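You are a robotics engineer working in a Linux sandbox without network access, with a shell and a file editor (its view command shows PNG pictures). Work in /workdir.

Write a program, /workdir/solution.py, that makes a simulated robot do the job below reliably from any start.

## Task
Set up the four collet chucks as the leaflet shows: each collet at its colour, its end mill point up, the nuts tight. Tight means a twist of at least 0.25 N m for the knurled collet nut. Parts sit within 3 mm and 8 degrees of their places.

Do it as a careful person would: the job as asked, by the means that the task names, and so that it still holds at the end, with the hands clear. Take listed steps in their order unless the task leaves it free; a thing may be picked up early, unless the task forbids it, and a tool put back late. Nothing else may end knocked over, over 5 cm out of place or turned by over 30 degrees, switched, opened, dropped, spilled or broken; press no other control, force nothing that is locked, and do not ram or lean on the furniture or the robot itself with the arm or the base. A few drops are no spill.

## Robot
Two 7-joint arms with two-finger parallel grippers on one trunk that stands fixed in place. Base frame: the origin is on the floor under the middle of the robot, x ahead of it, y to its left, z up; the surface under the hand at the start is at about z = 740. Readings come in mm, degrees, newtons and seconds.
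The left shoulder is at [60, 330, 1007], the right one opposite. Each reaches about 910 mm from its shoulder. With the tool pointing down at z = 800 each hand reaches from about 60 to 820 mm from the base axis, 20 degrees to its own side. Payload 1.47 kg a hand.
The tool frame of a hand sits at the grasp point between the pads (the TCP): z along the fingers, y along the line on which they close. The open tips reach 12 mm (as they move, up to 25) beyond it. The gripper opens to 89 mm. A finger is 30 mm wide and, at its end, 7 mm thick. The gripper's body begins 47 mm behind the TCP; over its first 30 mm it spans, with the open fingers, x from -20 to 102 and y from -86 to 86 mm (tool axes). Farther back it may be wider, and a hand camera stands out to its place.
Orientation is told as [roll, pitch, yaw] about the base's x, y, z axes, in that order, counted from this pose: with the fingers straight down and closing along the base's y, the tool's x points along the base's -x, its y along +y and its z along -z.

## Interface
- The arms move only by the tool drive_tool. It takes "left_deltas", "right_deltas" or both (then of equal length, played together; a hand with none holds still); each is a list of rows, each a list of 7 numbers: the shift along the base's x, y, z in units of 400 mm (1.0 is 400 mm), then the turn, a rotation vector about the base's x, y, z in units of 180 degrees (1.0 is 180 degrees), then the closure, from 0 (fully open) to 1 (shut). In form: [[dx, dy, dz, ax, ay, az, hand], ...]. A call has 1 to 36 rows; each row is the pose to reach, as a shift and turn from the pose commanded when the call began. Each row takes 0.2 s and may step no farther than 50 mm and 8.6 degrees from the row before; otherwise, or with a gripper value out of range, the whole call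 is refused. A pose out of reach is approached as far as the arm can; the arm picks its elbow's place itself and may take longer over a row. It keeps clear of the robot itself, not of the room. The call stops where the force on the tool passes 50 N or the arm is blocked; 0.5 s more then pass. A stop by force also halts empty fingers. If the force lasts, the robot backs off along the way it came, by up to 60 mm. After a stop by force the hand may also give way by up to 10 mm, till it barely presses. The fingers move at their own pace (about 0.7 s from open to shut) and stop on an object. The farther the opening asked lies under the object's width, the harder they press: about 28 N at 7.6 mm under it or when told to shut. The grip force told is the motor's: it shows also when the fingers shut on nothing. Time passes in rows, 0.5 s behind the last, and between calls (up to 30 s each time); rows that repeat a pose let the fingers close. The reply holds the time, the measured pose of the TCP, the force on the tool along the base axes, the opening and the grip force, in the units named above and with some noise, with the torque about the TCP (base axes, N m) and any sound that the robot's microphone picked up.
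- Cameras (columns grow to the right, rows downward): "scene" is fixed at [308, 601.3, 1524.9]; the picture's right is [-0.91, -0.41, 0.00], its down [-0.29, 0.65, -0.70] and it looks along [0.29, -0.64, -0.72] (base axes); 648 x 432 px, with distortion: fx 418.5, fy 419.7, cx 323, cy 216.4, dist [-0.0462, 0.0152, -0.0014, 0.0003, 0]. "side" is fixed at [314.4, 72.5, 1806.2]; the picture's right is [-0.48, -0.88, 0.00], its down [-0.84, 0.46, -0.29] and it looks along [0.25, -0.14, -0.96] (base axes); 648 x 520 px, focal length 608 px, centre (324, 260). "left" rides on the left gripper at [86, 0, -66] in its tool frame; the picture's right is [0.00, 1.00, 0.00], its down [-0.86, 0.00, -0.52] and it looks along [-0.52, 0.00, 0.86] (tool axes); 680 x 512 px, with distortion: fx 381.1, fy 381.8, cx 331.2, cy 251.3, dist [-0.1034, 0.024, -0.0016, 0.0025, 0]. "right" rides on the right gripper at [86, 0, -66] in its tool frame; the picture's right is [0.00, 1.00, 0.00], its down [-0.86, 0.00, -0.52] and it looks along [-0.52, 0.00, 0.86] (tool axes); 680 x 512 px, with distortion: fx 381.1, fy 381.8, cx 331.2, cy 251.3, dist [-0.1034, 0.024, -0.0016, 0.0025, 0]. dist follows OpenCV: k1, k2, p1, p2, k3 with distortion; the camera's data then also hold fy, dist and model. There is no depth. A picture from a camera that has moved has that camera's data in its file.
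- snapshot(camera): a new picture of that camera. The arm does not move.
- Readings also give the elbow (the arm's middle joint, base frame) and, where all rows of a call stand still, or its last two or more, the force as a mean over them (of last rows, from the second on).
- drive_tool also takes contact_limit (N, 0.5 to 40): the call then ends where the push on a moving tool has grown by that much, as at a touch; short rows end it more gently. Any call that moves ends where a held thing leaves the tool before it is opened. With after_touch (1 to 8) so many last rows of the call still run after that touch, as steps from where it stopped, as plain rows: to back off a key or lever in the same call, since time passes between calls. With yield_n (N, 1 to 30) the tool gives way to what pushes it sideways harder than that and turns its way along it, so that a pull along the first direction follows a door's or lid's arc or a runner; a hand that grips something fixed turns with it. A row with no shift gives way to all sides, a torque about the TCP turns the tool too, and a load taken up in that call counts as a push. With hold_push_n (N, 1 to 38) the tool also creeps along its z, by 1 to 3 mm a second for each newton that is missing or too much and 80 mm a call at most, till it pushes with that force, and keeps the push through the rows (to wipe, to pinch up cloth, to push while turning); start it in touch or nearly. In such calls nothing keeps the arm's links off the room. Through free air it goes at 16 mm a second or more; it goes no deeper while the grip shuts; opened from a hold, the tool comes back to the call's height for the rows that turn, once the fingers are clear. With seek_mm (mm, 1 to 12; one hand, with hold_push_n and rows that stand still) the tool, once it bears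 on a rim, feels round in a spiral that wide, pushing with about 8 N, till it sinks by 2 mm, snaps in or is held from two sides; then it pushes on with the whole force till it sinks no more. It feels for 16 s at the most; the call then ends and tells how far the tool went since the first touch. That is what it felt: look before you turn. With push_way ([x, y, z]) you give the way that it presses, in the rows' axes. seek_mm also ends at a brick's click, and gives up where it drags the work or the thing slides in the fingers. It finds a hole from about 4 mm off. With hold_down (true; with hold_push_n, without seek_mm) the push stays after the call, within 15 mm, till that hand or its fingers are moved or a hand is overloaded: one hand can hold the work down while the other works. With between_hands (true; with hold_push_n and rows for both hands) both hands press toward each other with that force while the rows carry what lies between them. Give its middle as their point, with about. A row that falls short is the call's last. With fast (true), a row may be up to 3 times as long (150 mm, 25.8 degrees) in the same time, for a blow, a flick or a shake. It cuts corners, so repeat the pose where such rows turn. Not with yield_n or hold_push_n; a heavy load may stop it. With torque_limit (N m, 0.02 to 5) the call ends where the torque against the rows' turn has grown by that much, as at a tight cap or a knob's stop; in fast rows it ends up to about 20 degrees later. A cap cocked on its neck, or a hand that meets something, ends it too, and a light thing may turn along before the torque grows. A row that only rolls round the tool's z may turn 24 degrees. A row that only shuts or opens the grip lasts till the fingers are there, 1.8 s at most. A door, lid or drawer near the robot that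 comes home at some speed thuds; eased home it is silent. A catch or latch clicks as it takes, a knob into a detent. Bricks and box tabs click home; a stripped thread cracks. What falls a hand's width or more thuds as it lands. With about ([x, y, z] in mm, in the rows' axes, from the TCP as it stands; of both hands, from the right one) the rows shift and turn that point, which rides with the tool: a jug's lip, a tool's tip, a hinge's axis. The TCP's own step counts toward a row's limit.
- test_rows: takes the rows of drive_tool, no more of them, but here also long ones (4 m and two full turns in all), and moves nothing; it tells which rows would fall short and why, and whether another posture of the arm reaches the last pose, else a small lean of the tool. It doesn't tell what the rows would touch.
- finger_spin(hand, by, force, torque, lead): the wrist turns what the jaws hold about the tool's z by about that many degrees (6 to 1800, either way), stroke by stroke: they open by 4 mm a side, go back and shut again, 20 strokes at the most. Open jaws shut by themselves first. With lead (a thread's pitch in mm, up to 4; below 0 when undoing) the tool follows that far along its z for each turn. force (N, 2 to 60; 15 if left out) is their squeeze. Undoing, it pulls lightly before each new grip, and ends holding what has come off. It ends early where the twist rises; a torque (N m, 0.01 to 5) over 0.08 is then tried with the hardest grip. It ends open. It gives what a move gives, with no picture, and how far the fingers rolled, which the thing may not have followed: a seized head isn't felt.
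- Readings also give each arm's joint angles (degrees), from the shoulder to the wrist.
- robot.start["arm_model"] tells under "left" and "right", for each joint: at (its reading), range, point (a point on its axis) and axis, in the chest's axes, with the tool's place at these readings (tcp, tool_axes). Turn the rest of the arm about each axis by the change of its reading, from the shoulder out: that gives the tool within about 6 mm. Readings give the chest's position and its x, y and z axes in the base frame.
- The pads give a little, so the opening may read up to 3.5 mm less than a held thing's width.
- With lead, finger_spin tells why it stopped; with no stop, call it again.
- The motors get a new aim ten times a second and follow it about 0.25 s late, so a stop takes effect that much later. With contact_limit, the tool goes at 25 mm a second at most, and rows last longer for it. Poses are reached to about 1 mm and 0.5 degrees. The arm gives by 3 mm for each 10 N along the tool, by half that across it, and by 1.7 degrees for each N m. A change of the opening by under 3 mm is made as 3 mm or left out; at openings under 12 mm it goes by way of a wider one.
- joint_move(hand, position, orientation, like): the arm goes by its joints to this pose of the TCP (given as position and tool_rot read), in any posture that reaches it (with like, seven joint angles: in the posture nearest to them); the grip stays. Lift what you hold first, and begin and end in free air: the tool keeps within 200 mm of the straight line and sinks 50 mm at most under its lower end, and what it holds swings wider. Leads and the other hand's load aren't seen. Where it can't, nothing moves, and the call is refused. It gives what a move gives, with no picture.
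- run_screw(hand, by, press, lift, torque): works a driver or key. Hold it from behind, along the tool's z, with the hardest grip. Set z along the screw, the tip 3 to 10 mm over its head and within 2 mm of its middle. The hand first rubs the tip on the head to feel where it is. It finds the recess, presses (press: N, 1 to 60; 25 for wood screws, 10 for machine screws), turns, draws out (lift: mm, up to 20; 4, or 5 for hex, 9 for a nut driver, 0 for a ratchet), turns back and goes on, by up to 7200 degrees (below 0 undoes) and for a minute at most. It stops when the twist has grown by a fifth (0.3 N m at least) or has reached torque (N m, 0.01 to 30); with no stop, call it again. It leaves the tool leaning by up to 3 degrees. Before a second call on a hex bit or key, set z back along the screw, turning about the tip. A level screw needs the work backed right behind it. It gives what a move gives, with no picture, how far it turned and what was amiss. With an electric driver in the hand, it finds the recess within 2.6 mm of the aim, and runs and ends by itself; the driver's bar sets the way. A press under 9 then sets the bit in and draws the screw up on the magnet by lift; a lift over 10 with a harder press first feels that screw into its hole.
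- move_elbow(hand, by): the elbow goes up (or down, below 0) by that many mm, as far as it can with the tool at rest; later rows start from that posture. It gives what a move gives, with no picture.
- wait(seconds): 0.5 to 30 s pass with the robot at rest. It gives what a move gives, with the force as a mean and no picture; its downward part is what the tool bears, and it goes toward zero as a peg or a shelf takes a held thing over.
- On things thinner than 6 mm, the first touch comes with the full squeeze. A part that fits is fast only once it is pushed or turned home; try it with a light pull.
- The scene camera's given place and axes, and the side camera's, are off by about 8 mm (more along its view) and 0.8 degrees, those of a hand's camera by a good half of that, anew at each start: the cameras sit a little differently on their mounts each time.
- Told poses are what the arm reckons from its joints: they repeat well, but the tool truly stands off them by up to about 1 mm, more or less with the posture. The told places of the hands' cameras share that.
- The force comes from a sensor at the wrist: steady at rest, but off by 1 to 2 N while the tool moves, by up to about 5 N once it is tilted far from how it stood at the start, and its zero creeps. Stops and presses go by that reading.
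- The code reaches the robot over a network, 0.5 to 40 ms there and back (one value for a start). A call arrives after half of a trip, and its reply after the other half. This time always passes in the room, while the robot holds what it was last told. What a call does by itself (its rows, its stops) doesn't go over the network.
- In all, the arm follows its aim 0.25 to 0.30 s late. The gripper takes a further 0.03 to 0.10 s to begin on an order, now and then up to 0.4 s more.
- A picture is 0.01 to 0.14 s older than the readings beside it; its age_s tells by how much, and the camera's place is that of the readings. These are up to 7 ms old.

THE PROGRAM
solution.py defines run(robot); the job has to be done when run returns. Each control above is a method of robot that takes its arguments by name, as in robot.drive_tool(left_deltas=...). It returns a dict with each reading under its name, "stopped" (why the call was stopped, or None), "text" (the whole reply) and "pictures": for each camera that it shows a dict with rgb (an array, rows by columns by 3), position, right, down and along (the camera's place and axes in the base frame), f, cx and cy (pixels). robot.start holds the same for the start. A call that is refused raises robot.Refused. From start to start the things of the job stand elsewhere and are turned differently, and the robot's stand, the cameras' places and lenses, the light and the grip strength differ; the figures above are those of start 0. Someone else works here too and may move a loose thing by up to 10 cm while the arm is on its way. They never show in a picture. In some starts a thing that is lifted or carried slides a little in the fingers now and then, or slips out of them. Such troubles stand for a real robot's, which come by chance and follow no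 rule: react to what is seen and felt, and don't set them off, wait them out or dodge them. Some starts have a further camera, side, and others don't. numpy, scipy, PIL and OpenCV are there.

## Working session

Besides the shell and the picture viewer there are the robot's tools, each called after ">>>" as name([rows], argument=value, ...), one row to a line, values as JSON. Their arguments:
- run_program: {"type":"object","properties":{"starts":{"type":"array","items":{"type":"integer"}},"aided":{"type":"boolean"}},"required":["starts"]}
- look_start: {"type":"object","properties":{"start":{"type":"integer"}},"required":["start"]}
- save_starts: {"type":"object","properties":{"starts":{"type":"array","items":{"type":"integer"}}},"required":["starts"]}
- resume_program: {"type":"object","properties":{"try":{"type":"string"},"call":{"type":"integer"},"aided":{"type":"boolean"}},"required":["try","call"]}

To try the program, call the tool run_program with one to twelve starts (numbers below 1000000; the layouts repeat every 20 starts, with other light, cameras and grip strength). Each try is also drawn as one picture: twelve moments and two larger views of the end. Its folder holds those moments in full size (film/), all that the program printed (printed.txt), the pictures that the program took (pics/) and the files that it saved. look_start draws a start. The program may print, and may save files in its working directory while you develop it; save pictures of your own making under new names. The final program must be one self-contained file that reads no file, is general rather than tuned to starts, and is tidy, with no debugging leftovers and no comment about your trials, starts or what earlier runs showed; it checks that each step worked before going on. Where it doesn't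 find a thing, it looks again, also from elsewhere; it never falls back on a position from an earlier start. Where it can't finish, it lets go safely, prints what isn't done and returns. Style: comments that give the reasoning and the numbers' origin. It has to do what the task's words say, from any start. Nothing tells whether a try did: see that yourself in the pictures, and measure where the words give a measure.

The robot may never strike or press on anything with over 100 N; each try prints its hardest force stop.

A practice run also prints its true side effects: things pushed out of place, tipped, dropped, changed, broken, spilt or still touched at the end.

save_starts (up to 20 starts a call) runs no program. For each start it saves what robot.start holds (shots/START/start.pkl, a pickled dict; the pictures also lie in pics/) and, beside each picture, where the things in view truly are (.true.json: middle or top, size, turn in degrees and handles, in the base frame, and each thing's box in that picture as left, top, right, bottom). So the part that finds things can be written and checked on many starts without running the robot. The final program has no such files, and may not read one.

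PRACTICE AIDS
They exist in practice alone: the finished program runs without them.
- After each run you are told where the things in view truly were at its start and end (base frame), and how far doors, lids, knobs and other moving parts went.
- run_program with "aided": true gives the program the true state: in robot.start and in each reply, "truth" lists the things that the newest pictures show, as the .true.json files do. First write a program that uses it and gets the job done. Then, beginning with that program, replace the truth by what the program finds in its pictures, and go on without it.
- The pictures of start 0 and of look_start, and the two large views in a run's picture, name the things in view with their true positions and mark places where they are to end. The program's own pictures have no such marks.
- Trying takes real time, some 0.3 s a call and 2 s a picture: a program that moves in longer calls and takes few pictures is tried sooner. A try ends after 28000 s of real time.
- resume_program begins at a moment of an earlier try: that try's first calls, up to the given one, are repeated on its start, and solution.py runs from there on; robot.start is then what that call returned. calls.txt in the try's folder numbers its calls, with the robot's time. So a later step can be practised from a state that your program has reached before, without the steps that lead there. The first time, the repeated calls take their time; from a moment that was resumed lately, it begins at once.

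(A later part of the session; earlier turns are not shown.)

```bash
cd /workdir && cat src/e_parts.py; cat dev/tail.py
```

```text
# ---------------------------------------------------------------- the parts

SPOT_CELL, SPOT_HEIGHTS = 3.0, np.arange(TABLE + 3, 870, 6.0)


# A band (from, to) that the pads can hold, its width, and how far fingers may reach toward the foot and toward the head.
Hold = namedtuple("Hold", "low high width lowest highest")


def ring(height, radius, turns):
    return np.stack(np.broadcast_arrays(radius * np.cos(turns), radius * np.sin(turns), height), axis=-1).reshape(-1, 3)


class Shape:
    """A turned part. Its outline runs round the cut through one wall as (height over the foot, radius, mark);
    a mark names the colour of the face that follows, with "|" in front where the corner shows as a circle."""

    ANGLE_STEP, EDGE_POINTS, FACE_POINTS = 6, 80, 20

    def __init__(self, kind, outline, markers, holds, lying_rise=0.0):
        self.kind, self.holds = kind, [Hold(*hold) for hold in holds]
        self.markers = markers         # (colour, height, radius) of patches that give the part away
        self.lying_rise = lying_rise   # the upward share of its axis when it lies on its side
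        self.outline = np.array([corner[:2] for corner in outline], float)
        self.length, self.radius = self.outline.max(0)
        self.outside = self.outline[:self.outline[:, 0].argmax() + 1]
        self.marks = [corner[2] for corner in outline]
        self.colours = sorted({mark.strip("|") for mark in self.marks} - {""})
        # The cut as a raster of quarter millimetres, a little lean so that no face hides itself, and 2 mm stout.
        cut = cv2.fillPoly(np.zeros((round(4 * self.length) + 25, round(4 * self.radius) + 13), np.uint8),
                           [np.round(4 * self.outline[:, ::-1] + [0, 12]).astype(np.int32)], 1)
        self.lean, self.stout = cv2.erode(cut, np.ones((3, 3), np.uint8)), cv2.dilate(cut, np.ones((17, 17), np.uint8))
        aspects = [self.aspect(math.radians(angle)) for angle in range(0, 181, self.ANGLE_STEP)]
        self.edges, self.faces, self.face_weights = (np.array(column, np.float32) for column in zip(*aspects))

    def radius_at(self, heights):
        return np.interp(heights, *self.outside.T)

    def aspect(self, angle):
        """What shows from this angle off the axis: points with tangents on the edges,
        and for each colour points on its faces, followed by as many just beside the part."""
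        eye = np.array([math.sin(angle) + 1e-6, 0, math.cos(angle)])

        def clear(points, solid, start):
            way = points[:, None, :3] + np.arange(start, self.length + 20)[:, None] * eye
            cell = np.round(4 * np.dstack([way[..., 2] + 3, np.hypot(way[..., 0], way[..., 1])])).astype(int)
            cell = np.clip(cell, 0, np.array(solid.shape) - 1)
            return points[~solid[cell[..., 0], cell[..., 1]].any(axis=1)]

        def spread(points, count, sizes=None):
            if not len(points):
                return np.zeros((count, 3))
            total = np.cumsum(np.ones(len(points)) if sizes is None else sizes)
            return points[np.searchsorted(total, (np.arange(count) + 0.5) / count * total[-1])]

        edges, faces, beside = [], {c: [] for c in self.colours}, {c: [] for c in self.colours}
        slopes = unit(np.roll(self.outline, -1, axis=0) - self.outline)
        for k, (a, mark) in enumerate(zip(self.outline, self.marks)):
            b, (rise, widening) = self.outline[(k + 1) % len(self.marks)], slopes[k]

            def facing(turns, slope=slopes[k]):
                return slope[0] * np.cos(turns) * eye[0] - slope[1] * eye[2]

            turns = np.linspace(0, 2 * np.pi, round(2 * np.pi * a[1]), endpoint=False)
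            if not mark.startswith("|"):   # a soft corner shows only where it is the part's contour
                turns = turns[(facing(turns) > 0) != (facing(turns, slopes[k - 1]) > 0)]
            edges.append(np.c_[ring(*a, turns), -np.sin(turns), np.cos(turns), 0 * turns])
            heights, radii = np.linspace(a, b, round(np.linalg.norm(b - a)) + 2)[1:-1].T
            grazing = widening * eye[2] / (rise * eye[0]) if rise > 0 else 2
            if abs(grazing) < 1:   # the two lines along which the eye grazes a cone
                for side in np.array([-1, 1]) * math.acos(grazing):
                    tangent = [widening * math.cos(side), widening * math.sin(side), rise]
                    edges.append(np.c_[ring(heights, radii, side), np.tile(tangent, (len(radii), 1))])
            if mark.strip("|"):
                turns = np.linspace(0, 2 * np.pi, 23, endpoint=False)
                faces[mark.strip("|")].append(ring(heights[:, None], radii[:, None], turns[facing(turns) > 0.35]))
                around = np.linspace(min(a[0], b[0]) - 3, max(a[0], b[0]) + 3, 5)[:, None]
                beside[mark.strip("|")].append(ring(around, self.radius_at(around) + 4, turns))
        edges = clear(np.vstack(edges), self.lean, 1.0)
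        faces = [clear(np.vstack(faces[c]), self.lean, 1.0) for c in self.colours]
        beside = [clear(np.vstack(beside[c]), self.stout, -self.length - 20) for c in self.colours]
        return (spread(edges, self.EDGE_POINTS, np.linalg.norm(np.cross(edges[:, 3:], eye), axis=1)),
                [np.vstack([spread(on, self.FACE_POINTS), spread(off, self.FACE_POINTS)]) for on, off in zip(faces, beside)],
                [min(1, len(on) / 30) for on in faces])

    def facing(self, view, feet, axes):
        """For parts at these poses: which aspect the view has of each, and that aspect's frame."""
        toward = unit(view.pose()[0] - feet - axes * self.length / 2)
        angle = np.degrees(np.arccos(np.clip(np.sum(toward * axes, axis=-1), -1, 1)))
        return np.round(angle / self.ANGLE_STEP).astype(int), frames_about(axes, toward)

    def rate(self, views, feet, axes, blur):
        """How well each pose explains the pictures: up to 1 for the agreement of the edges and 0.4 for that of the colours."""
        edge_sum = edge_count = colour_sum = colour_count = 0.0
        signs = np.repeat(np.float32([1, -1]), self.FACE_POINTS)
        for view in views:
            aspect, frames = self.facing(view, feet, axes)
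            frames, origins, edges = frames.astype(np.float32), feet[:, None].astype(np.float32), self.edges[aspect]
            points = origins + edges[..., :3] @ frames
            pixels = view.project(points)
            du, dv = np.moveaxis(view.project(points + 0.5 * edges[..., 3:] @ frames) - pixels, -1, 0)
            field = (view.pick(view.edge_field(blur), pixels) - 128) / 127
            agreement = (field[..., 0] * (dv * dv - du * du) - 2 * field[..., 1] * du * dv) / (du * du + dv * dv + 1e-9)
            seen = view.shows(points, pixels)
            edge_sum, edge_count = edge_sum + np.mean(agreement * seen, axis=1), edge_count + np.mean(seen, axis=1)
            for k, colour in enumerate(self.colours):
                points = origins + self.faces[aspect, k] @ frames
                pixels = view.project(points)
                seen, weight = view.shows(points, pixels), self.face_weights[aspect, k]
                if colour == "steel":   # bright while it lies and mirrors the ceiling; upright it mirrors the bench
                    colour, weight = "bright", weight * (1 - axes[:, 2] ** 2)
                colour_sum = colour_sum + weight * ((view.pick(view.likeness(colour), pixels) * seen) @ signs) / (255 * self.FACE_POINTS)
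                colour_count = colour_count + weight * np.mean(seen, axis=1)
        # Half a view of nothing is counted in, so that little evidence can't make a high mark.
        return edge_sum / (edge_count + 0.5) + 0.4 * colour_sum / (colour_count + 0.5)

    def rest_height(self, axes):
        """Height of the middle over a level surface that the part touches."""
        upward = axes[..., 2:]
        return np.max((self.length / 2 - self.outside[:, 0]) * upward + self.outside[:, 1] * np.sqrt(np.maximum(1 - upward ** 2, 0)), axis=-1)


def make_shapes():
    """Sizes in mm, measured in calibrated pictures of the parts."""
    shapes = {
        "chuck": Shape("chuck", [(0, 4, ""), (0, 8, "|steel"), (48, 15.9, ""), (48, 23, "|dark"), (53.3, 23, "|"), (57, 19.5, ""),
                                 (60.5, 23, "|dark"), (65.7, 23, "|dark"), (65.7, 16, "|steel"), (88, 16, "|"), (103, 16, ""),
                                 (104, 15.4, "|"), (104, 13.2, "|"), (72, 8, ""), (72, 4, "")],
                       [("foreign", 64, 20), ("bright", 78, 12)], [(68, 104, 32, 70, 102), (48, 66, 46, 42, 72)]),
        "nut": Shape("nut", [(0, 16.3, "|dark"), (0, 19.6, "|"), (1.5, 21, "dark"), (15, 21, "dark"), (22, 16.8, "|dark"), (22, 8.6, "|"),
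                             (18, 8.6, "|"), (18, 16.3, "dark")], [("foreign", 11, 16)], [(1.5, 15, 42, 3, 18)])}
    for colour, bore, length, flutes, coat in zip(COLOURS, (6, 8, 10, 12), (57, 63, 72, 83), (16, 20, 22, 24), ("dark", "gold", "dark", "bright")):
        r = bore / 2
        shapes[f"{colour} collet"] = Shape(
            "collet", [(0, r, "|bright"), (0, 8.8, "|steel"), (24.5, 12.5, ""), (26.6, 12.2, "|" + colour), (31, 12.7, colour),
                       (34, 11.3, "|" + colour), (34, r, "|")], [(colour, 31, 9), ("foreign", 17, 11)], [(24, 32, 25.4, 21.5, 33)], 0.15)
        shapes[f"{colour} mill"] = Shape(
            "mill", [(0, 0, ""), (0, r, "|steel"), (length - flutes, r, "|" + coat), (length, r, coat), (length, 0, "")],
            [("foreign", length - flutes / 2, r), ("bright", 3, r)],
            [(0, length, bore, length - 22, 22), (0, length, bore, length / 2 - 15, length / 2 + 15)])
    return shapes


class Part:
    def __init__(self, name, shape, foot, axis):
        self.name, self.shape, self.foot, self.axis = name, shape, np.array(foot, float), unit(axis)
        self.score = 0.0       # how well it matched the pictures
        self.sure = False      # whether its attitude is known well enough to plan a grasp
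        self.socket = None     # the block's socket, once it is fitted there

    def moved(self, foot, axis):
        return Part(self.name, self.shape, foot, axis)

    def at(self, height):
        return self.foot + height * self.axis

    def middle(self):
        return self.at(self.shape.length / 2)

    def surface(self):
        """Points all over the outside, about 3 mm apart."""
        shape = self.shape
        heights = np.linspace(0.01, shape.length - 0.01, round(shape.length / 3) + 1)[:, None]
        turns = np.linspace(0, 2 * np.pi, round(2 * shape.radius) + 2, endpoint=False)
        return self.foot + ring(heights, shape.radius_at(heights), turns) @ frames_about(self.axis, UP)

    def depth_of(self, points):
        """How far inside the part's outer surface each point lies (below 0 outside)."""
        heights = (points - self.foot) @ self.axis
        radii = np.linalg.norm(points - self.foot - heights[..., None] * self.axis, axis=-1)
        return np.minimum(self.shape.radius_at(heights) - radii, np.minimum(heights, self.shape.length - heights))

    def overlaps(self, other):
        apart = np.linalg.norm(self.middle() - other.middle())
        if not 5 < apart < (self.shape.length + other.shape.length) / 2 + 25:
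            return apart <= 5
        return max(np.mean(self.depth_of(other.surface()) > 1), np.mean(other.depth_of(self.surface()) > 1)) > 0.08

    def fit(self, views, reaches, ways=None, pivot=None):
        """Move the part onto the edges in the views. Each of the ways is a shift (mm) and a turn (degrees) about the
        pivot, as large as a pixel's worth of evidence may make it; if none are given the part is free."""
        shape, foot, axis = self.shape, self.foot, self.axis
        pivot = self.middle() if pivot is None else pivot
        if ways is None:
            ways = np.vstack([3.3 * np.eye(3, 6), np.c_[np.zeros((2, 3)), 20 * frames_about(axis, UP)[:2]]])

        def pose(values):
            move = values @ ways
            tilt = turn(move[3:])
            return pivot + move[:3] + tilt @ (foot - pivot), tilt @ axis

        def edges(values, view):
            aspect, frame = shape.facing(view, *pose(values))
            local = shape.edges[aspect]

            def model(changed):
                foot, tilted = pose(changed)
                moved = frames_about(tilted, frame[0])
                return foot + local[:, :3] @ moved, local[:, 3:] @ moved, view.mount
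            return model

        self.foot, self.axis = pose(fit_edges(views, np.zeros(len(ways)), edges, reaches, 1.0)[0])


def best_views(views, point, count=5):
    """The nearest views that show a point and its surroundings."""
    around = point + 20 * np.array([[0, 0, 0], [1, 0, 0], [-1, 0, 0], [0, 1, 0], [0, -1, 0]])
    ranked = [(np.linalg.norm(view.pose()[0] - point) / share, k) for k, view in enumerate(views)
              for share in [view.shows(around).mean()] if share > 0.5]
    return [views[k] for _, k in sorted(ranked)[:count]]


def colour_volume(views, covers, colour, low, high):
    """For each place over the bench, in layers: how much of this colour the views that show it see there."""
    size = tuple(int(n) for n in (high - low)[::-1] / SPOT_CELL)
    total, seen = np.zeros((2, len(SPOT_HEIGHTS), *size[::-1]), np.float32)
    for view, cover in zip(views, covers):
        likeness = view.likeness(colour)
        for k, z in enumerate(SPOT_HEIGHTS):
            plane = view.plane(low, z, SPOT_CELL)
            shown = cv2.warpPerspective(cover, plane, size, flags=cv2.WARP_INVERSE_MAP, borderValue=255) < z - 700
            total[k] += shown * cv2.warpPerspective(likeness, plane, size, flags=cv2.WARP_INVERSE_MAP | cv2.INTER_LINEAR)
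            seen[k] += shown
    return total / (255 * (seen + 0.7))


def marker_spots(volume, radius, low):
    """Places in a colour volume with a patch of this size, the clearest first."""
    contrast = np.array([cv2.GaussianBlur(layer, (0, 0), 0.65 * radius / SPOT_CELL)
                         - 0.9 * cv2.GaussianBlur(layer, (0, 0), 1.6 * radius / SPOT_CELL) for layer in volume])
    span = 2 * round(max(radius, 6) / SPOT_CELL) + 1
    peaks = np.argwhere((contrast == ndimage.maximum_filter(contrast, (5, span, span))) & (contrast > 0.02))
    peaks = peaks[np.argsort(-contrast[tuple(peaks.T)])]
    return np.c_[low + SPOT_CELL * peaks[:, 1:], SPOT_HEIGHTS[peaks[:, 0]]]


# ================= development logging
import pickle, time, traceback, os
DROP_RATE, DROP_MAX, DROP_KIND = 0.0, 12, dict(chuck=0.12, collet=0.33, mill=0.5, nut=0.28)
np.set_printoptions(precision=1, suppress=True, linewidth=220)
cv2.setNumThreads(1)
_LOG = open('log.txt', 'w'); _S = dict(depth=0, n=0, calls=0, clock=0, truth=[], t0=time.time(), job=None)
_NM = {'collet chuck':'chuck','knurled collet nut':'nut','six millimetre end mill':'red mill','eight millimetre end mill':'yellow mill','ten millimetre end mill':'green mill','twelve millimetre end mill':'blue mill'}
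def log(*a): print(f"{_S['calls']:4d} {_S['clock']:6.1f} " + ' ' * _S['depth'], *a, file=_LOG, flush=True)
def _tilt(p): return round(math.degrees(math.acos(np.clip(p.axis[2], -1, 1))))
def _true(p):
    t = [t for t in _S['truth'] if _NM.get(t['name'], t['name']) == p.name]
    if not t: return ''
    t = min(t, key=lambda t: np.linalg.norm(p.middle() - t['centre'])); return f" err{p.middle() - t['centre']} T{t['tilt']}"
def _fmt(x):
    if isinstance(x, Part): return f"<{x.name} {x.middle()} t{_tilt(x)} s{x.score:.2f}{'!' * x.sure}>"
    if isinstance(x, Arm): return x.side
    if isinstance(x, Stance): return f"[c{x.cost:.1f} {x.p} z{(x.R[:,2]*10).round().astype(int)} q{None if x.q is None else x.q.round().astype(int)}]"
    if isinstance(x, Grasp): return f"G({x.part.name} foot{x.foot} ax{x.axis*57.3} o{x.opening})"
    if isinstance(x, Fixture): return f"{x.name}{x.pose}"
    if isinstance(x, View): return f"v{x.n}"
    if isinstance(x, (list, tuple)): return '(' + ' '.join(_fmt(y) for y in x[:5]) + ')'
    if isinstance(x, (float, np.floating)): return f"{x:.2f}"
    return str(x)
def _wrap(cls, name, before=True, extra=None):
    f = getattr(cls, name)
    def g(self, *a, **k):
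        if before: log(name, *map(_fmt, a))
        _S['depth'] += 1; t = time.process_time()
        try: r = f(self, *a, **k)
        finally: _S['depth'] -= 1
        t = time.process_time() - t
        if r is not None or extra or not before: log(' =' if before else name + ' =', _fmt(r), extra(self, *a) if extra else '', f'cpu{t:.1f}' if t > 1 else '')
        return r
    setattr(cls, name, g)
for _n in ('survey', 'inspect', 'drag', 'take', 'set_down', 'put_in', 'lower', 'plan', 'park', 'tighten'): _wrap(Job, _n)
_wrap(Job, 'advance'); _wrap(Job, 'confirm')
_wrap(Job, 'calibrate', extra=lambda s, a: f"{[a.mount for a in s.arms]} {_fmt(s.bench.fixtures['block'])} true{[(t['centre'],t['yaw']) for t in _S['truth'] if 'block' in t['name']]}")
_wrap(Job, 'check_hold', False, lambda s, a, v: _fmt(a.grasp) + _true(a.grasp.carried(a.p, a.R)))
_wrap(Job, 'find_keys', False, lambda s, a: f"proud {s.proud(a):.1f} q{a.q.round()}")
_wrap(Job, 'close_on', False, lambda s, a, p, *_: f"w{a.width} off{a.p - p}")
_wrap(Job, 'height_seen', False, lambda s, a, p, *k: f"mark {_S.get('mark'):.2f}" + _true(p))
_wrap(Job, 'let_go', False); _wrap(Job, 'straighten', False, lambda s, a, _: _fmt(a.grasp))
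_wrap(Job, 'bring_block', False, lambda s: f"stretch {stretch(s.bench.fixtures['block'], s.bench.fixtures['block'].pose, s.arms):.0f} moved {s.bench.fixtures['block'].pose - s.block_home}")
_ffit = Fixture.fit
def _ff(self, views, *a):
    b = self.pose; r = _ffit(self, views, *a); _S['fit'] = f"{self.name} v{views[0].n if views else ''} {r:.2f} d{self.pose - b}"; return r
Fixture.fit = _ff
_wrap(Bench, 'unmoved', False, lambda s, f, v: _S.pop('fit', 'few'))
_wrap(Bench, 'locate', False, lambda s, n, v: _fmt(s.fixtures.get(n)))
_cal = calibrate
def calibrate(*a):
    r = _cal(*a); log(f'calibrate = {r:.2f}'); return r
_wrap(Bench, 'measure', False, lambda s, v: f"{s.low} {s.high}")
_wrap(Bench, 'take_stock', False, lambda s, *a: ' '.join(_fmt(p) for p in s.parts if not p.sure) + f" | weakest {min([p.score for p in s.parts if p.sure and p.socket is None] or [9]):.2f} missing {dict(s.missing())}")
_slide = Bench.slide
def _sl(self, part, views, reach, *a):
    f = part.foot; r = _slide(self, part, views, reach, *a); _S['mark'] = r
    if reach == 4.5: log('lastlook', f'{r:.2f}', part.foot - f, _true(part))
    return r
Bench.slide = _sl
_seating = Bench.seating
def _se(self, *a):
    r = _seating(self, *a); _S['mark'] = r[0]; return r
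Bench.seating = _se
_shoot = Job.shoot
class _Spy:
    def __init__(s, r): s.r = r; s.start = r.start; s.Refused = r.Refused
    def __getattr__(s, n):
        def f(**k):
            try: r = getattr(s.r, n)(**k)
            except s.Refused as e: _S['calls'] += 1; log('REFUSED', n, str(e)[:300], k if n == 'joint_move' else ''); raise
            _S['calls'] += 1; _S['clock'] = r.get('clock', _S['clock'])
            if n == 'snapshot': _S['pic'] = r['pictures'][k['camera']]; _S['truth'] = r.get('truth') or []; return r
            h = k.get('hand') or ('left' if 'left_deltas' in k else 'right'); q = np.array(r[h + '_joint angles'])
            opts = {a: b for a, b in k.items() if a in ('contact_limit', 'hold_push_n', 'seek_mm', 'torque_limit', 'by')}
            if n == 'joint_move' and np.abs(q - k["like"]).max() > 16: log('posture off', (q - k['like']).round(), np.array(k['like']).round())
            if r['stopped'] or 'hold_push_n' in k or n == 'finger_spin':
                log(n, opts, r[h + '_position'], 'F', r[h + '_force'], 'M', r[h + '_moment'], 'w', r[h + '_grip_width'], str(r['stopped'])[:150], r.get('fingers rolled', ''), r.get('strokes', ''), q.round() if n == 'finger_spin' else '')
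            odd = {a: b for a, b in r.items() if not a.startswith(('left_', 'right_', 'chest')) and a not in ('clock', 'text', 'stopped', 'pictures', 'truth', 'fingers rolled', 'strokes', 'stops so far') and not a.startswith(('hardest', 'stopped')) and 'joints allow' not in a}
            if odd: log('ODD', str(odd)[:300])
            return r
        return f
def _sh(self, arm):
    v = _shoot(self, arm); v.n = _S['n']; _S['n'] += 1; pic = dict(_S['pic']); rgb = pic.pop('rgb')
    cv2.imwrite(f'v{v.n:03d}.png', np.asarray(rgb)[:, :, ::-1]); b = self.bench
    pic.update(tp=arm.p, tR=arm.R, w=arm.width, truth=_S['truth'], side=arm.side, q=arm.q, mount=arm.mount.copy(), calls=_S['calls'],
               grasp=arm.grasp and (arm.grasp.part.name, arm.grasp.foot, arm.grasp.axis, arm.grasp.width, arm.grasp.opening),
               fixtures={n: f.pose for n, f in b.fixtures.items()}, parts=[(p.name, p.foot, p.axis, p.score, p.sure, p.socket) for p in b.parts])
    pickle.dump(pic, open(f'v{v.n:03d}.pk', 'wb'))
    if b.mat.any() and not os.path.exists('bench.pk'): pickle.dump((b.low, b.high, b.mat, b.leaflet), open('bench.pk', 'wb'))
    return v
Job.shoot = _sh
_print = print
def print(*a, **k):
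    if 'file' not in k: log('PRINT', *a)
    _print(*a, **k)
DROP = float(os.environ.get('DROP', 0)) or DROP_RATE
_rng = np.random.default_rng(); _travel = Job.travel
def _tr(self, arm, stance, opening=None):
    if arm.grasp and _S.get('drops', 0) < DROP_MAX and _rng.random() < DROP * DROP_KIND[arm.grasp.part.shape.kind]:
        _S['drops'] = _S.get('drops', 0) + 1
        start, postures, end = Room(self.bench).route(arm, stance, 0); share = _rng.uniform(-0.1, 1.0)
        self.parked.discard(arm); g = arm.grasp; wide = min(g.width + 12, 89)
        if np.linalg.norm(start.above - arm.p) > 5: arm.move(start.above)
        poses, last = [], (arm.aim_p, arm.aim_R)
        for q in np.linspace(arm.q, postures[0], 300):
            p, R = arm.forward(q)[:2]
            if np.linalg.norm(p - last[0]) > 40 or np.linalg.norm(turn_between(last[1], R)) > 7: last = (p, R); poses.append(last)
        k = min(max(int(share * len(poses)), 0), 30); poses = poses[:k + 4]
        if poses:
            rows = [[*((p - arm.aim_p) / 400), *(turn_between(arm.aim_R, R) / 180), 1.0 if i < k else 1 - wide / 89] for i, (p, R) in enumerate(poses)]
            arm.read(self.robot.drive_tool(**{arm.side + '_deltas': rows})); arm.aim_p, arm.aim_R = poses[-1]
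        log('DROP', _fmt(g.carried(*(poses[min(k, len(poses) - 1)] if poses else last))))
        arm.grasp = None; arm.grip(min(g.width + 30, 89))
        raise Trouble('dropped on purpose')
    return _travel(self, arm, stance, opening)
Job.travel = _tr
SKEW = 0.0
_put = Job.put_in
def _pi(self, arm, socket):
    g = arm.grasp; kind = g.part.shape.kind
    if g.lean() < 70 and _rng.random() < SKEW * (0.9 if kind in ('mill', 'nut') else 0.3):
        part = g.carried(arm.p, arm.R); pads = arm.p + arm.R[:, 2] * (tip_reach(g.width) - 10)
        a, s = _rng.choice([-1, 1]) * _rng.uniform(4, 7.5), _rng.uniform(0, 6); T = turn(arm.R[:, 1] * a)
        g.note(part.moved(pads + T @ (part.foot - pads) + s * UP, T @ part.axis), arm.p, arm.R); log('SKEW', kind, round(a, 1), round(s, 1), 'lean', round(g.lean()))
    return _put(self, arm, socket)
Job.put_in = _pi
_adv, _wo, _cnt = Job.advance, Job.work_on, Counter()
def _advance(self, kind, socket):
    try: return _adv(self, kind, socket)
    except Trouble as t:
        if 'on purpose' not in str(t): _cnt[kind, socket] += 1
        raise
def _work_on(self, kind, socket):
    if _cnt[kind, socket] < 6: _wo(self, kind, socket)
Job.advance, Job.work_on = _advance, _work_on
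def run(robot):
    pickle.dump({k: v for k, v in robot.start.items() if k != 'pictures'}, open('start.pk', 'wb'))
    try: Job(_Spy(robot)).run()
    except Exception: log(traceback.format_exc()); raise
    finally:
        import resource
        log('END real', round(time.time() - _S['t0']), 'cpu', round(time.process_time()), 'MB', resource.getrusage(0).ru_maxrss // 1000, 'pictures', _S['n'])
```

```bash
cd /workdir && cat src/g_plan.py
```

```text
# ---------------------------------------------------------------- planning

# A tool pose (p, R), the place above it where the hand comes in, and the arm's posture there.
# Costs are in one currency: a millimetre of lacking clearance is worth about one.
Stance = namedtuple("Stance", "cost p R above q", defaults=(None,))

# How far over its seat a part may be let go: by then its socket guides it.
SLACK = {"chuck": 14.0, "collet": 12.0, "mill": 8.0, "nut": 6.0}
# A nut is turned with the tool upright, which at that height reaches 705 mm from its shoulder at full stretch.
COMFORT = 690.0
LEEWAY = 44.0   # the block may be drawn nearer by this much; the task allows 50 mm


class Grasp:
    """How a part sits in a hand: its foot and axis in the tool frame."""

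    def __init__(self, part, foot, axis, width, opening):
        self.part, self.foot, self.axis, self.width, self.opening = part, foot, axis, width, opening

    def note(self, part, p, R):
        """Take over the pose of a part between the pads, which centre it and square it up."""
        axis = part.axis @ R
        self.axis = unit(axis * (LEFT if abs(axis[1]) > 0.8 else 1 - LEFT))
        self.foot = (part.middle() - p) @ R * (1 - LEFT) - self.axis * part.shape.length / 2

    def carried(self, p, R):
        return self.part.moved(p + R @ self.foot, R @ self.axis)

    def pose(self, foot, axis, closing):
        """The tool's pose with the part at this foot and axis, and the jaws closing along this direction."""
        R = frames_about(axis, closing).T @ frames_about(self.axis, LEFT)
        return foot - R @ self.foot, R

    def lean(self):
        """The angle between the fingers and the part's axis; 0 from straight over its head."""
        return math.degrees(math.acos(np.clip(-self.axis[2], -1, 1)))

    def purchase(self, hold):
        """The length of the hold's band that lies well within the pads, which are 30 by 40 mm."""
        x, _, z = (self.foot + np.arange(hold.low + 0.5, hold.high)[:, None] * self.axis).T
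        tip = tip_reach(self.width)
        return float(np.sum(ramp(np.minimum(15 - np.abs(x), np.minimum(tip - z, z - tip + 40)), 0.5, 2.5)))


def side_holds(part, lean):
    """Tool poses, each with a cost and its hold, that have the jaws across a part and the fingers
    at this angle to its axis (above 0: the camera toward its head)."""
    sin, cos = math.sin(math.radians(lean)), math.cos(math.radians(lean))
    axis, beyond = np.array([sin, 0, -cos]), np.array([math.copysign(1, sin) * cos, 0, abs(sin)])
    for rank, hold in enumerate(part.shape.holds):
        # The finger's corner goes as far as the hold allows, and a slanting finger crosses the axis.
        station = hold.lowest + 15 * abs(sin) if abs(lean) <= 90 else hold.highest - 15 * abs(sin)
        grasp = Grasp(part, tip_reach(hold.width) * UP - station * axis - 12 * abs(sin) * beyond, axis, hold.width, 0)
        for angle in range(0, 360, 15):
            yield 8 * rank, hold, *grasp.pose(part.foot, part.axis, heading(angle) @ frames_about(part.axis, UP))


def end_holds(part):
    """The like with the jaws on a part's two ends, for one that has rolled against something. They needn't be quite in line with it."""
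    hold, outer = Hold(0, 14, part.shape.length, 0, 0), 13 + min(part.shape.radius, 5)
    if hold.width < FULL_OPENING - 5:
        for sense, slew, lean in itertools.product((1, -1), (0, -4, 4, -8, 8, -13, 13, -19, 19), (0, -8, 8, -18, 18, -30, 30, -45, 45)):
            closing = turn(UP * slew) @ part.axis * sense
            R = turn(closing * lean) @ frames_about(closing, -UP)[[1, 2, 0]].T
            for across in np.outer((1, -1), (3, 8, outer - 5, outer - 3.5, outer - 2, outer - 1)).ravel():
                yield 0.05 * abs(lean) + 0.2 * abs(slew) + 0.2 * abs(across), hold, part.middle() - R @ [across, 0, tip_reach(hold.width) - 10], R


def strain(q):
    """Cost of a posture: a swung elbow, a twisted or straight wrist, and a stretched arm, the more so with no reach left for corrections."""
    return (0.05 * abs(q[2]) + 0.02 * abs(q[4]) + 0.1 * max(40 - abs(q[5]), 0) + 0.02 * max(abs(q[6]) - 60, 0)
            + 0.2 * max(65 - q[3], 0) + 1.5 * max(48 - q[3], 0))


class Room:
    """What the arms keep clear of: the bench's surfaces, and a cloud of points on all that stands on it."""

    FAR = 40.0   # gaps beyond this aren't measured

    def __init__(self, bench, without=None):
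        self.bench = bench
        leaflet = (bench.grid + UP * (TABLE + bench.leaflet[..., None]))[:, ::3][bench.leaflet[:, ::3] > 0]
        self.cloud = np.vstack([leaflet, *(fixture.rims() for fixture in bench.fixtures.values()),
                                *(part.surface() for part in bench.parts if part is not without)])

    def near(self, points, reach=FAR):
        high = self.cloud[self.cloud[:, 2] > points[:, 2].min() - reach]
        return high[np.all((high > points.min(0) - reach) & (high < points.max(0) + reach), axis=1)]

    def wall_gap(self, points):
        """A wall may stand at either end of the bench, with a window frame 30 mm proud of it higher up."""
        return np.min(np.minimum(points[:, 1] - self.bench.low[1], self.bench.high[1] - points[:, 1]) - 30 * ramp(points[:, 2], 900, 950))

    def floor_gap(self, points):
        return np.min(points[:, 2] - self.bench.support(points))

    def hand_gap(self, p, R, opening, cloud=None):
        low, high, corners = hand_boxes(opening)
        corners = corners.reshape(-1, 3) @ R.T + p
        local = ((self.near(corners) if cloud is None else cloud) - p) @ R
        return min(np.maximum(low[:, None] - local, local - high[:, None]).max(axis=2).min(initial=self.FAR), self.wall_gap(corners))

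    def hand_floor_gap(self, p, R, opening):
        return self.floor_gap(hand_boxes(opening)[2].reshape(-1, 3) @ R.T + p)

    def way_gap(self, p, R, way, opening):
        """The hand's least gap on its way in to a pose."""
        return min(self.hand_gap(p + way * rise, R, opening) for rise in (0, 8, 18, 30, 45, 65))

    def part_gap(self, part):
        return -part.depth_of(self.near(part.surface())).max(initial=-self.FAR)

    def link_gap(self, arm, q):
        links = arm.links(q)
        near = self.near(links, self.FAR + LINK_RADIUS)
        gap = np.linalg.norm(near - links[:, None], axis=2).min(initial=self.FAR + LINK_RADIUS)
        # The robot refuses to bring a link within some 220 mm of the other shoulder or the waiting hand.
        other = np.linalg.norm(np.array([arm.shoulder, arm.rest]) * [1, -1, 1] - links[:, None], axis=2).min()
        return min(gap - 15, self.floor_gap(links) - 15, self.wall_gap(links) - 12, other - 180) - LINK_RADIUS - arm.caution

    def tool_gap(self, arm, p, R):
        """The gap of the hand as it is now, with its load, at this pose."""
        opening = round(arm.width)
        gap = min(self.hand_gap(p, R, opening), self.hand_floor_gap(p, R, opening))
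        if arm.grasp:
            load = arm.grasp.carried(p, R)
            gap = min(gap, self.part_gap(load), self.floor_gap(load.surface()))
        return gap

    def best_stance(self, arm, stances, suits=None):
        """The cheapest of the stances, with the strain of the arm counted in; None if the arm can take none."""
        best = None
        for stance in sorted(stances, key=lambda stance: stance.cost):
            if best and stance.cost > best.cost - 0.5:
                break
            for q in arm.postures(stance.above, stance.R):
                low = arm.posture(stance.p, stance.R, q)
                gap = -1 if low is None else min(self.link_gap(arm, q), self.link_gap(arm, low))
                if gap > 0 and (not suits or suits(stance, low)):
                    cost = stance.cost + max(strain(q), strain(low)) + 0.15 * max(20 - gap, 0) + 0.005 * np.abs(q - arm.q).max()
                    if not best or cost < best.cost:
                        best = stance._replace(cost=cost, q=q)
                    if gap > 10:
                        break
        return best

    def perches(self, arm, p, R, q, wish):
        """Stances over a pose, best about the wished rise, from which the arm may swing away; nearer the shoulder where need be."""
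        inward, found = unit(flat(arm.shoulder - p)), []
        for rise in (0, 25, 50, 80, 120, 170, 230):
            for pull in (0, 0.4, 0.8):
                above = p + rise * (UP + pull * inward)
                high = arm.posture(above, R, q)
                if high is not None and self.link_gap(arm, high) > min(self.link_gap(arm, q), 0) - 5:
                    gaps = [self.tool_gap(arm, p + (above - p) * share, R) for share in np.linspace(0, 1, 2 + rise // 15)]
                    if min(gaps) > min(gaps[0], 10) - 3:
                        found.append(Stance(abs(rise - wish) + 20 * max(24 - gaps[-1], 0), p, R, above, high))
                    break
        return found or [Stance(0, p, R, p, q)]

    def swing_clear(self, arm, a, b):
        """Whether the arm stays clear going straight from one set of joint angles to another."""
        sweep = np.abs(b - a) @ [12, 12, 7, 9, 4, 5, 2]   # about how many mm each joint's degree moves the hand
        gaps = np.array([(self.tool_gap(arm, *arm.forward(q)[:2]), self.link_gap(arm, q)) for q in (a, b)])
        least = np.minimum(gaps.min(axis=0) - 3, [18, -3])
        return all(self.tool_gap(arm, *arm.forward(q)[:2]) > least[0] and self.link_gap(arm, q) > least[1]
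                   for q in np.linspace(a, b, 3 + int(sweep / 30))[1:-1])

    def route(self, arm, goal, refusals):
        """A clear way to a stance: a perch to rise to, the postures to swing through, and a perch to come down from.
        It is as low as can be; where the robot has refused that, higher, and then roundabout."""
        wish = 80 * min(refusals, 2)
        pairs = sorted(itertools.product(self.perches(arm, arm.p, arm.R, arm.q, wish), self.perches(arm, goal.above, goal.R, goal.q, wish)),
                       key=lambda pair: pair[0].cost + pair[1].cost)
        for start, end in pairs if refusals < 3 else ():
            if self.swing_clear(arm, start.q, end.q):
                return start, [end.q], end
        # By way of a posture drawn at random, farther and farther off the straight way.
        rng = np.random.default_rng(refusals)
        for spread in np.linspace(8 + 3 * refusals, 40, 150):
            start, end = pairs[rng.integers(len(pairs))]
            via = np.clip((start.q + end.q) / 2 + spread * rng.normal(size=7), arm.limits[:, 0] + 15, arm.limits[:, 1] - 15)
            if via[3] > 45 and self.tool_gap(arm, *arm.forward(via)[:2]) > 24 and self.link_gap(arm, via) > 0 \
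                    and self.swing_clear(arm, start.q, via) and self.swing_clear(arm, via, end.q):
                return start, [via, end.q], end
        raise Trouble(f"the {arm.side} arm finds no clear way")

    def off_the_wall(self, arm):
        """The posture that the steepest way out leads to, for an arm that stands too near a wall."""
        def gap(q):
            return min(self.link_gap(arm, q), self.tool_gap(arm, *arm.forward(q)[:2]) - 20)

        q, steps = arm.q, np.c_[list(itertools.product((0, -2, 2), repeat=3)), np.zeros((27, 4))]
        for _ in range(30):
            if gap(q) < 0:
                q = max(q + steps, key=gap)
        return q

    def lookout(self, arm, target, distance, side, slant):
        """A stance whose camera looks at the target, from slant degrees off the vertical toward the bearing side.
        Where that can't be, the camera comes nearer to the middle of the arm's range."""
        wish = target + distance * (math.cos(math.radians(slant)) * UP + math.sin(math.radians(slant)) * heading(side))
        easy = np.array([500, 0.6 * arm.shoulder[1], 1040])
        for pull in (0, 0.12, 0.25, 0.4, 0.6, 0.8):
            eye, stances = wish + pull * (easy - wish), []
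            for roll in range(-150, 181, 30):
                R = frames_about(unit(target - eye), heading(side - 90 + roll)).T @ CAMERA_AXES.T
                p = eye - R @ CAMERA_PLACE
                if R[2, 2] < -0.4 and self.tool_gap(arm, p, R) > 25:
                    stances.append(Stance(0.07 * abs(roll), p, R, p))
            stance = self.best_stance(arm, stances)
            if stance:
                return stance
        return None

    def grasps(self, part, holds):
        """Those of the holds that there is room for, as stances, each with its grasp. The room is one without that part."""
        surface, found = part.surface(), []
        for cost, hold, p, R in holds:
            if R[2, 2] > -0.55 or abs(R[2, 1]) > 0.55:   # from above, with the jaws about level
                continue
            way = unit(UP - R[2, 1] * R[:, 1])
            # Only a thin end mill needs the tips right down on the bench.
            lack = max((0.5 if part.shape.kind == "mill" else 2.5) - self.hand_floor_gap(p, R, hold.width), 0) / way[2]
            for rise, spare in itertools.product((lack, lack + 3, lack + 7), (20, 11)):
                at, grasp = p + rise * way, Grasp(part, None, None, hold.width, min(hold.width + spare, FULL_OPENING))
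                grasp.note(part, at, R)
                purchase = grasp.purchase(hold)
                if purchase < 3.5 or self.hand_gap(at, R, hold.width, surface) < -2:
                    break
                if self.hand_floor_gap(at, R, grasp.opening) < 0.3:
                    continue
                gap = min(self.way_gap(at, R, way, grasp.opening), self.hand_gap(at, R, hold.width) + 2,
                          *(self.hand_gap(at + way * up, R, grasp.opening, surface) + 3 for up in (0, 15, 30)))
                if gap > 1.5:
                    flaws = max(8 - purchase, 0) + 1.5 * max(7 - gap, 0) + 2 * (spare < 20) + 12 * abs(R[2, 1])
                    found.append((Stance(cost + flaws, at, R, at + 50 * way), grasp))
                    if gap > 5:
                        break
        return found

    def fittings(self, grasp, socket):
        """Stances in which a grasp puts its part on its seat."""
        kind, block = grasp.part.shape.kind, self.bench.fixtures["block"]
        top = max([block.top + KEY_HEIGHT] + [part.at(part.shape.length)[2] for part in self.bench.fitted(socket)])
        stances = []
        for angle in range(0, 360, 15):
            p, R = grasp.pose(self.bench.seat(kind, socket), UP, heading(block.pose[2] + angle))
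            loose = p + SLACK[kind] * UP
            gap = min(self.way_gap(loose, R, UP, grasp.opening), self.hand_floor_gap(loose, R, grasp.width),
                      self.hand_gap(loose, R, grasp.width) + 8)
            if gap > 3 and R[2, 2] < 0.1:
                stances.append(Stance(max(12 - gap, 0), p, R, p + (top + 18 - SEATS[kind]) * UP))
        return stances

    @cached_property
    def spots(self):
        """Places of bare mat that both arms reach easily, the roomiest first."""
        bench = self.bench
        taken = ~bench.inside(bench.grid) | ~ndimage.binary_closing(bench.mat, np.ones((21, 21))) | (bench.support(bench.grid + UP * 900) > TABLE)
        taken[bench.cell(self.cloud)] = True
        room = ndimage.distance_transform_edt(~taken) * bench.CELL
        merit = np.minimum(room, 110) - 0.15 * np.linalg.norm(bench.grid - [400, 0, 0], axis=-1)
        spots = []
        for _ in range(4):
            spots.append(bench.grid[np.unravel_index(merit.argmax(), merit.shape)] + UP * TABLE)
            merit[np.linalg.norm(flat(spots[-1]) - bench.grid, axis=-1) < 70] = -np.inf
        return spots

    def set_downs(self, arm, grasp):
        """Stances that leave a grasp's part on the bench: standing if the grasp allows, else lying with its head to the arm,
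        and failing that in any way that brings it down low."""
        shape, stances = grasp.part.shape, []
        for rank, spot in enumerate(self.spots):
            attitudes = [(0, UP, heading(angle)) for angle in range(0, 360, 30) if shape.kind != "mill"]
            for angle in (0, -45, 45, -90, 90):
                head = heading(bearing(arm.shoulder - spot) + angle)
                attitudes += [(8 + 0.04 * abs(angle), head, np.cross(head, UP) * sign) for sign in (1, -1)]
            poses = [(cost, *grasp.pose(spot + shape.rest_height(axis) * UP - axis * shape.length / 2, axis, closing))
                     for cost, axis, closing in attitudes if grasp.axis[1] == 0]
            for yaw, lean in itertools.product(range(0, 360, 90), (0, -30, 30)):
                R = tool_axes(yaw, lean)
                load = grasp.carried(np.zeros(3), R)
                under = shape.rest_height(load.axis) - load.middle()[2]
                fall = max(-(hand_boxes(grasp.width)[2] @ R[2]).min() - under, 0)
                poses.append((25 + fall + 0.05 * abs(lean), spot + (under + fall) * UP, R))
            for cost, p, R in poses:
                if R[2, 2] < -0.55 and self.hand_floor_gap(p, R, grasp.width) > -3 \
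                        and min(self.way_gap(p, R, UP, grasp.opening), self.part_gap(grasp.carried(p, R))) > 12:
                    stances.append(Stance(cost + rank, p, R, p + 40 * UP))
        return stances

    def block_goals(self, arms, home):
        """Poses near its home to which the block can be dragged to bring its sockets nearer, the best first."""
        block = self.bench.fixtures["block"]
        others = [part.surface() for part in self.bench.parts if part.socket is None]
        others += [fixture.rims() for fixture in self.bench.fixtures.values() if fixture is not block]
        others = np.vstack([*others, self.bench.grid[self.bench.leaflet > 0][::5]])

        def gap(pose):
            local = np.abs((others - [*pose[:2], 0]) @ turn(UP * pose[2]))
            plate = block.place(box_corners((-BLOCK_PLATE[0], -BLOCK_PLATE[1], 0), (*BLOCK_PLATE[:2], 0)), pose)
            return min(np.max(local[:, :2] - BLOCK_PLATE[:2], axis=1).min(), plate[:, 0].min() - self.bench.low[0])

        moves = np.array([(*(length * heading(angle))[:2], yaw) for length in (LEEWAY / 2, 0.75 * LEEWAY, LEEWAY)
                          for angle in range(90, 271, 10) for yaw in range(-20, 21, 5)])
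        least, now, goals = min(gap(block.pose) - 1.5, 8), stretch(block, block.pose, arms), []
        for pose in home + moves:
            reach, move = stretch(block, pose, arms), pose - block.pose
            if reach < now - 4 and all(gap(block.pose + move * share) > least for share in np.linspace(0.1, 1, 6)):
                goals.append((max(reach, COMFORT - 30) + 0.1 * np.linalg.norm(move[:2]) + 3 * abs(move[2]) + max(25 - gap(pose), 0), pose))
        return [pose for _, pose in sorted(goals, key=lambda goal: goal[0])]

    def block_hold(self, arm, goal):
        """A stance with the jaws across the block's body, from which the arm can drag it to the goal."""
        block, stances = self.bench.fixtures["block"], []
        for station, flip, lean in itertools.product(range(-120, 121, 40), (0, 180), (0, 25, 45)):
            R = tool_axes(block.pose[2] + flip, lean)
            p = block.place([station, 0, -22])
            gap = min(self.way_gap(p, R, UP, FULL_OPENING), self.hand_floor_gap(p, R, 2 * block.width + 2))
            if gap > 3:
                stances.append(Stance(0.04 * abs(station) + 0.1 * lean + max(8 - gap, 0), p, R, p + 90 * UP))

        def suits(stance, q):
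            for p, R in dragged(block, stance.p, stance.R, goal, 6):
                turned, q = q[6], arm.posture(p, R, q)
                if q is None or abs(q[6] - turned) > 90 or self.link_gap(arm, q) < 0 or others.hand_gap(p, R, FULL_OPENING) < 5:
                    return False
            return True

        others = Room(self.bench)
        others.cloud = others.cloud[np.any(np.abs(block.local(others.cloud)[:, :2]) > np.add(BLOCK_PLATE[:2], 1), axis=1)]
        return self.best_stance(arm, stances, suits)


def stretch(block, pose, arms):
    """With the block at this pose: how far its least handy socket is from the nearer shoulder."""
    return max(min(np.linalg.norm(flat(block.place([x, 0, 0], pose) - arm.shoulder)) for arm in arms) for x in SOCKETS)


def dragged(block, p, R, goal, count):
    """The poses of a tool that holds the block on its way to the goal."""
    held = block.local(p)
    return [(block.place(held, pose), turn(UP * (pose[2] - block.pose[2])) @ R) for pose in np.linspace(block.pose, goal, count + 1)[1:]]
```

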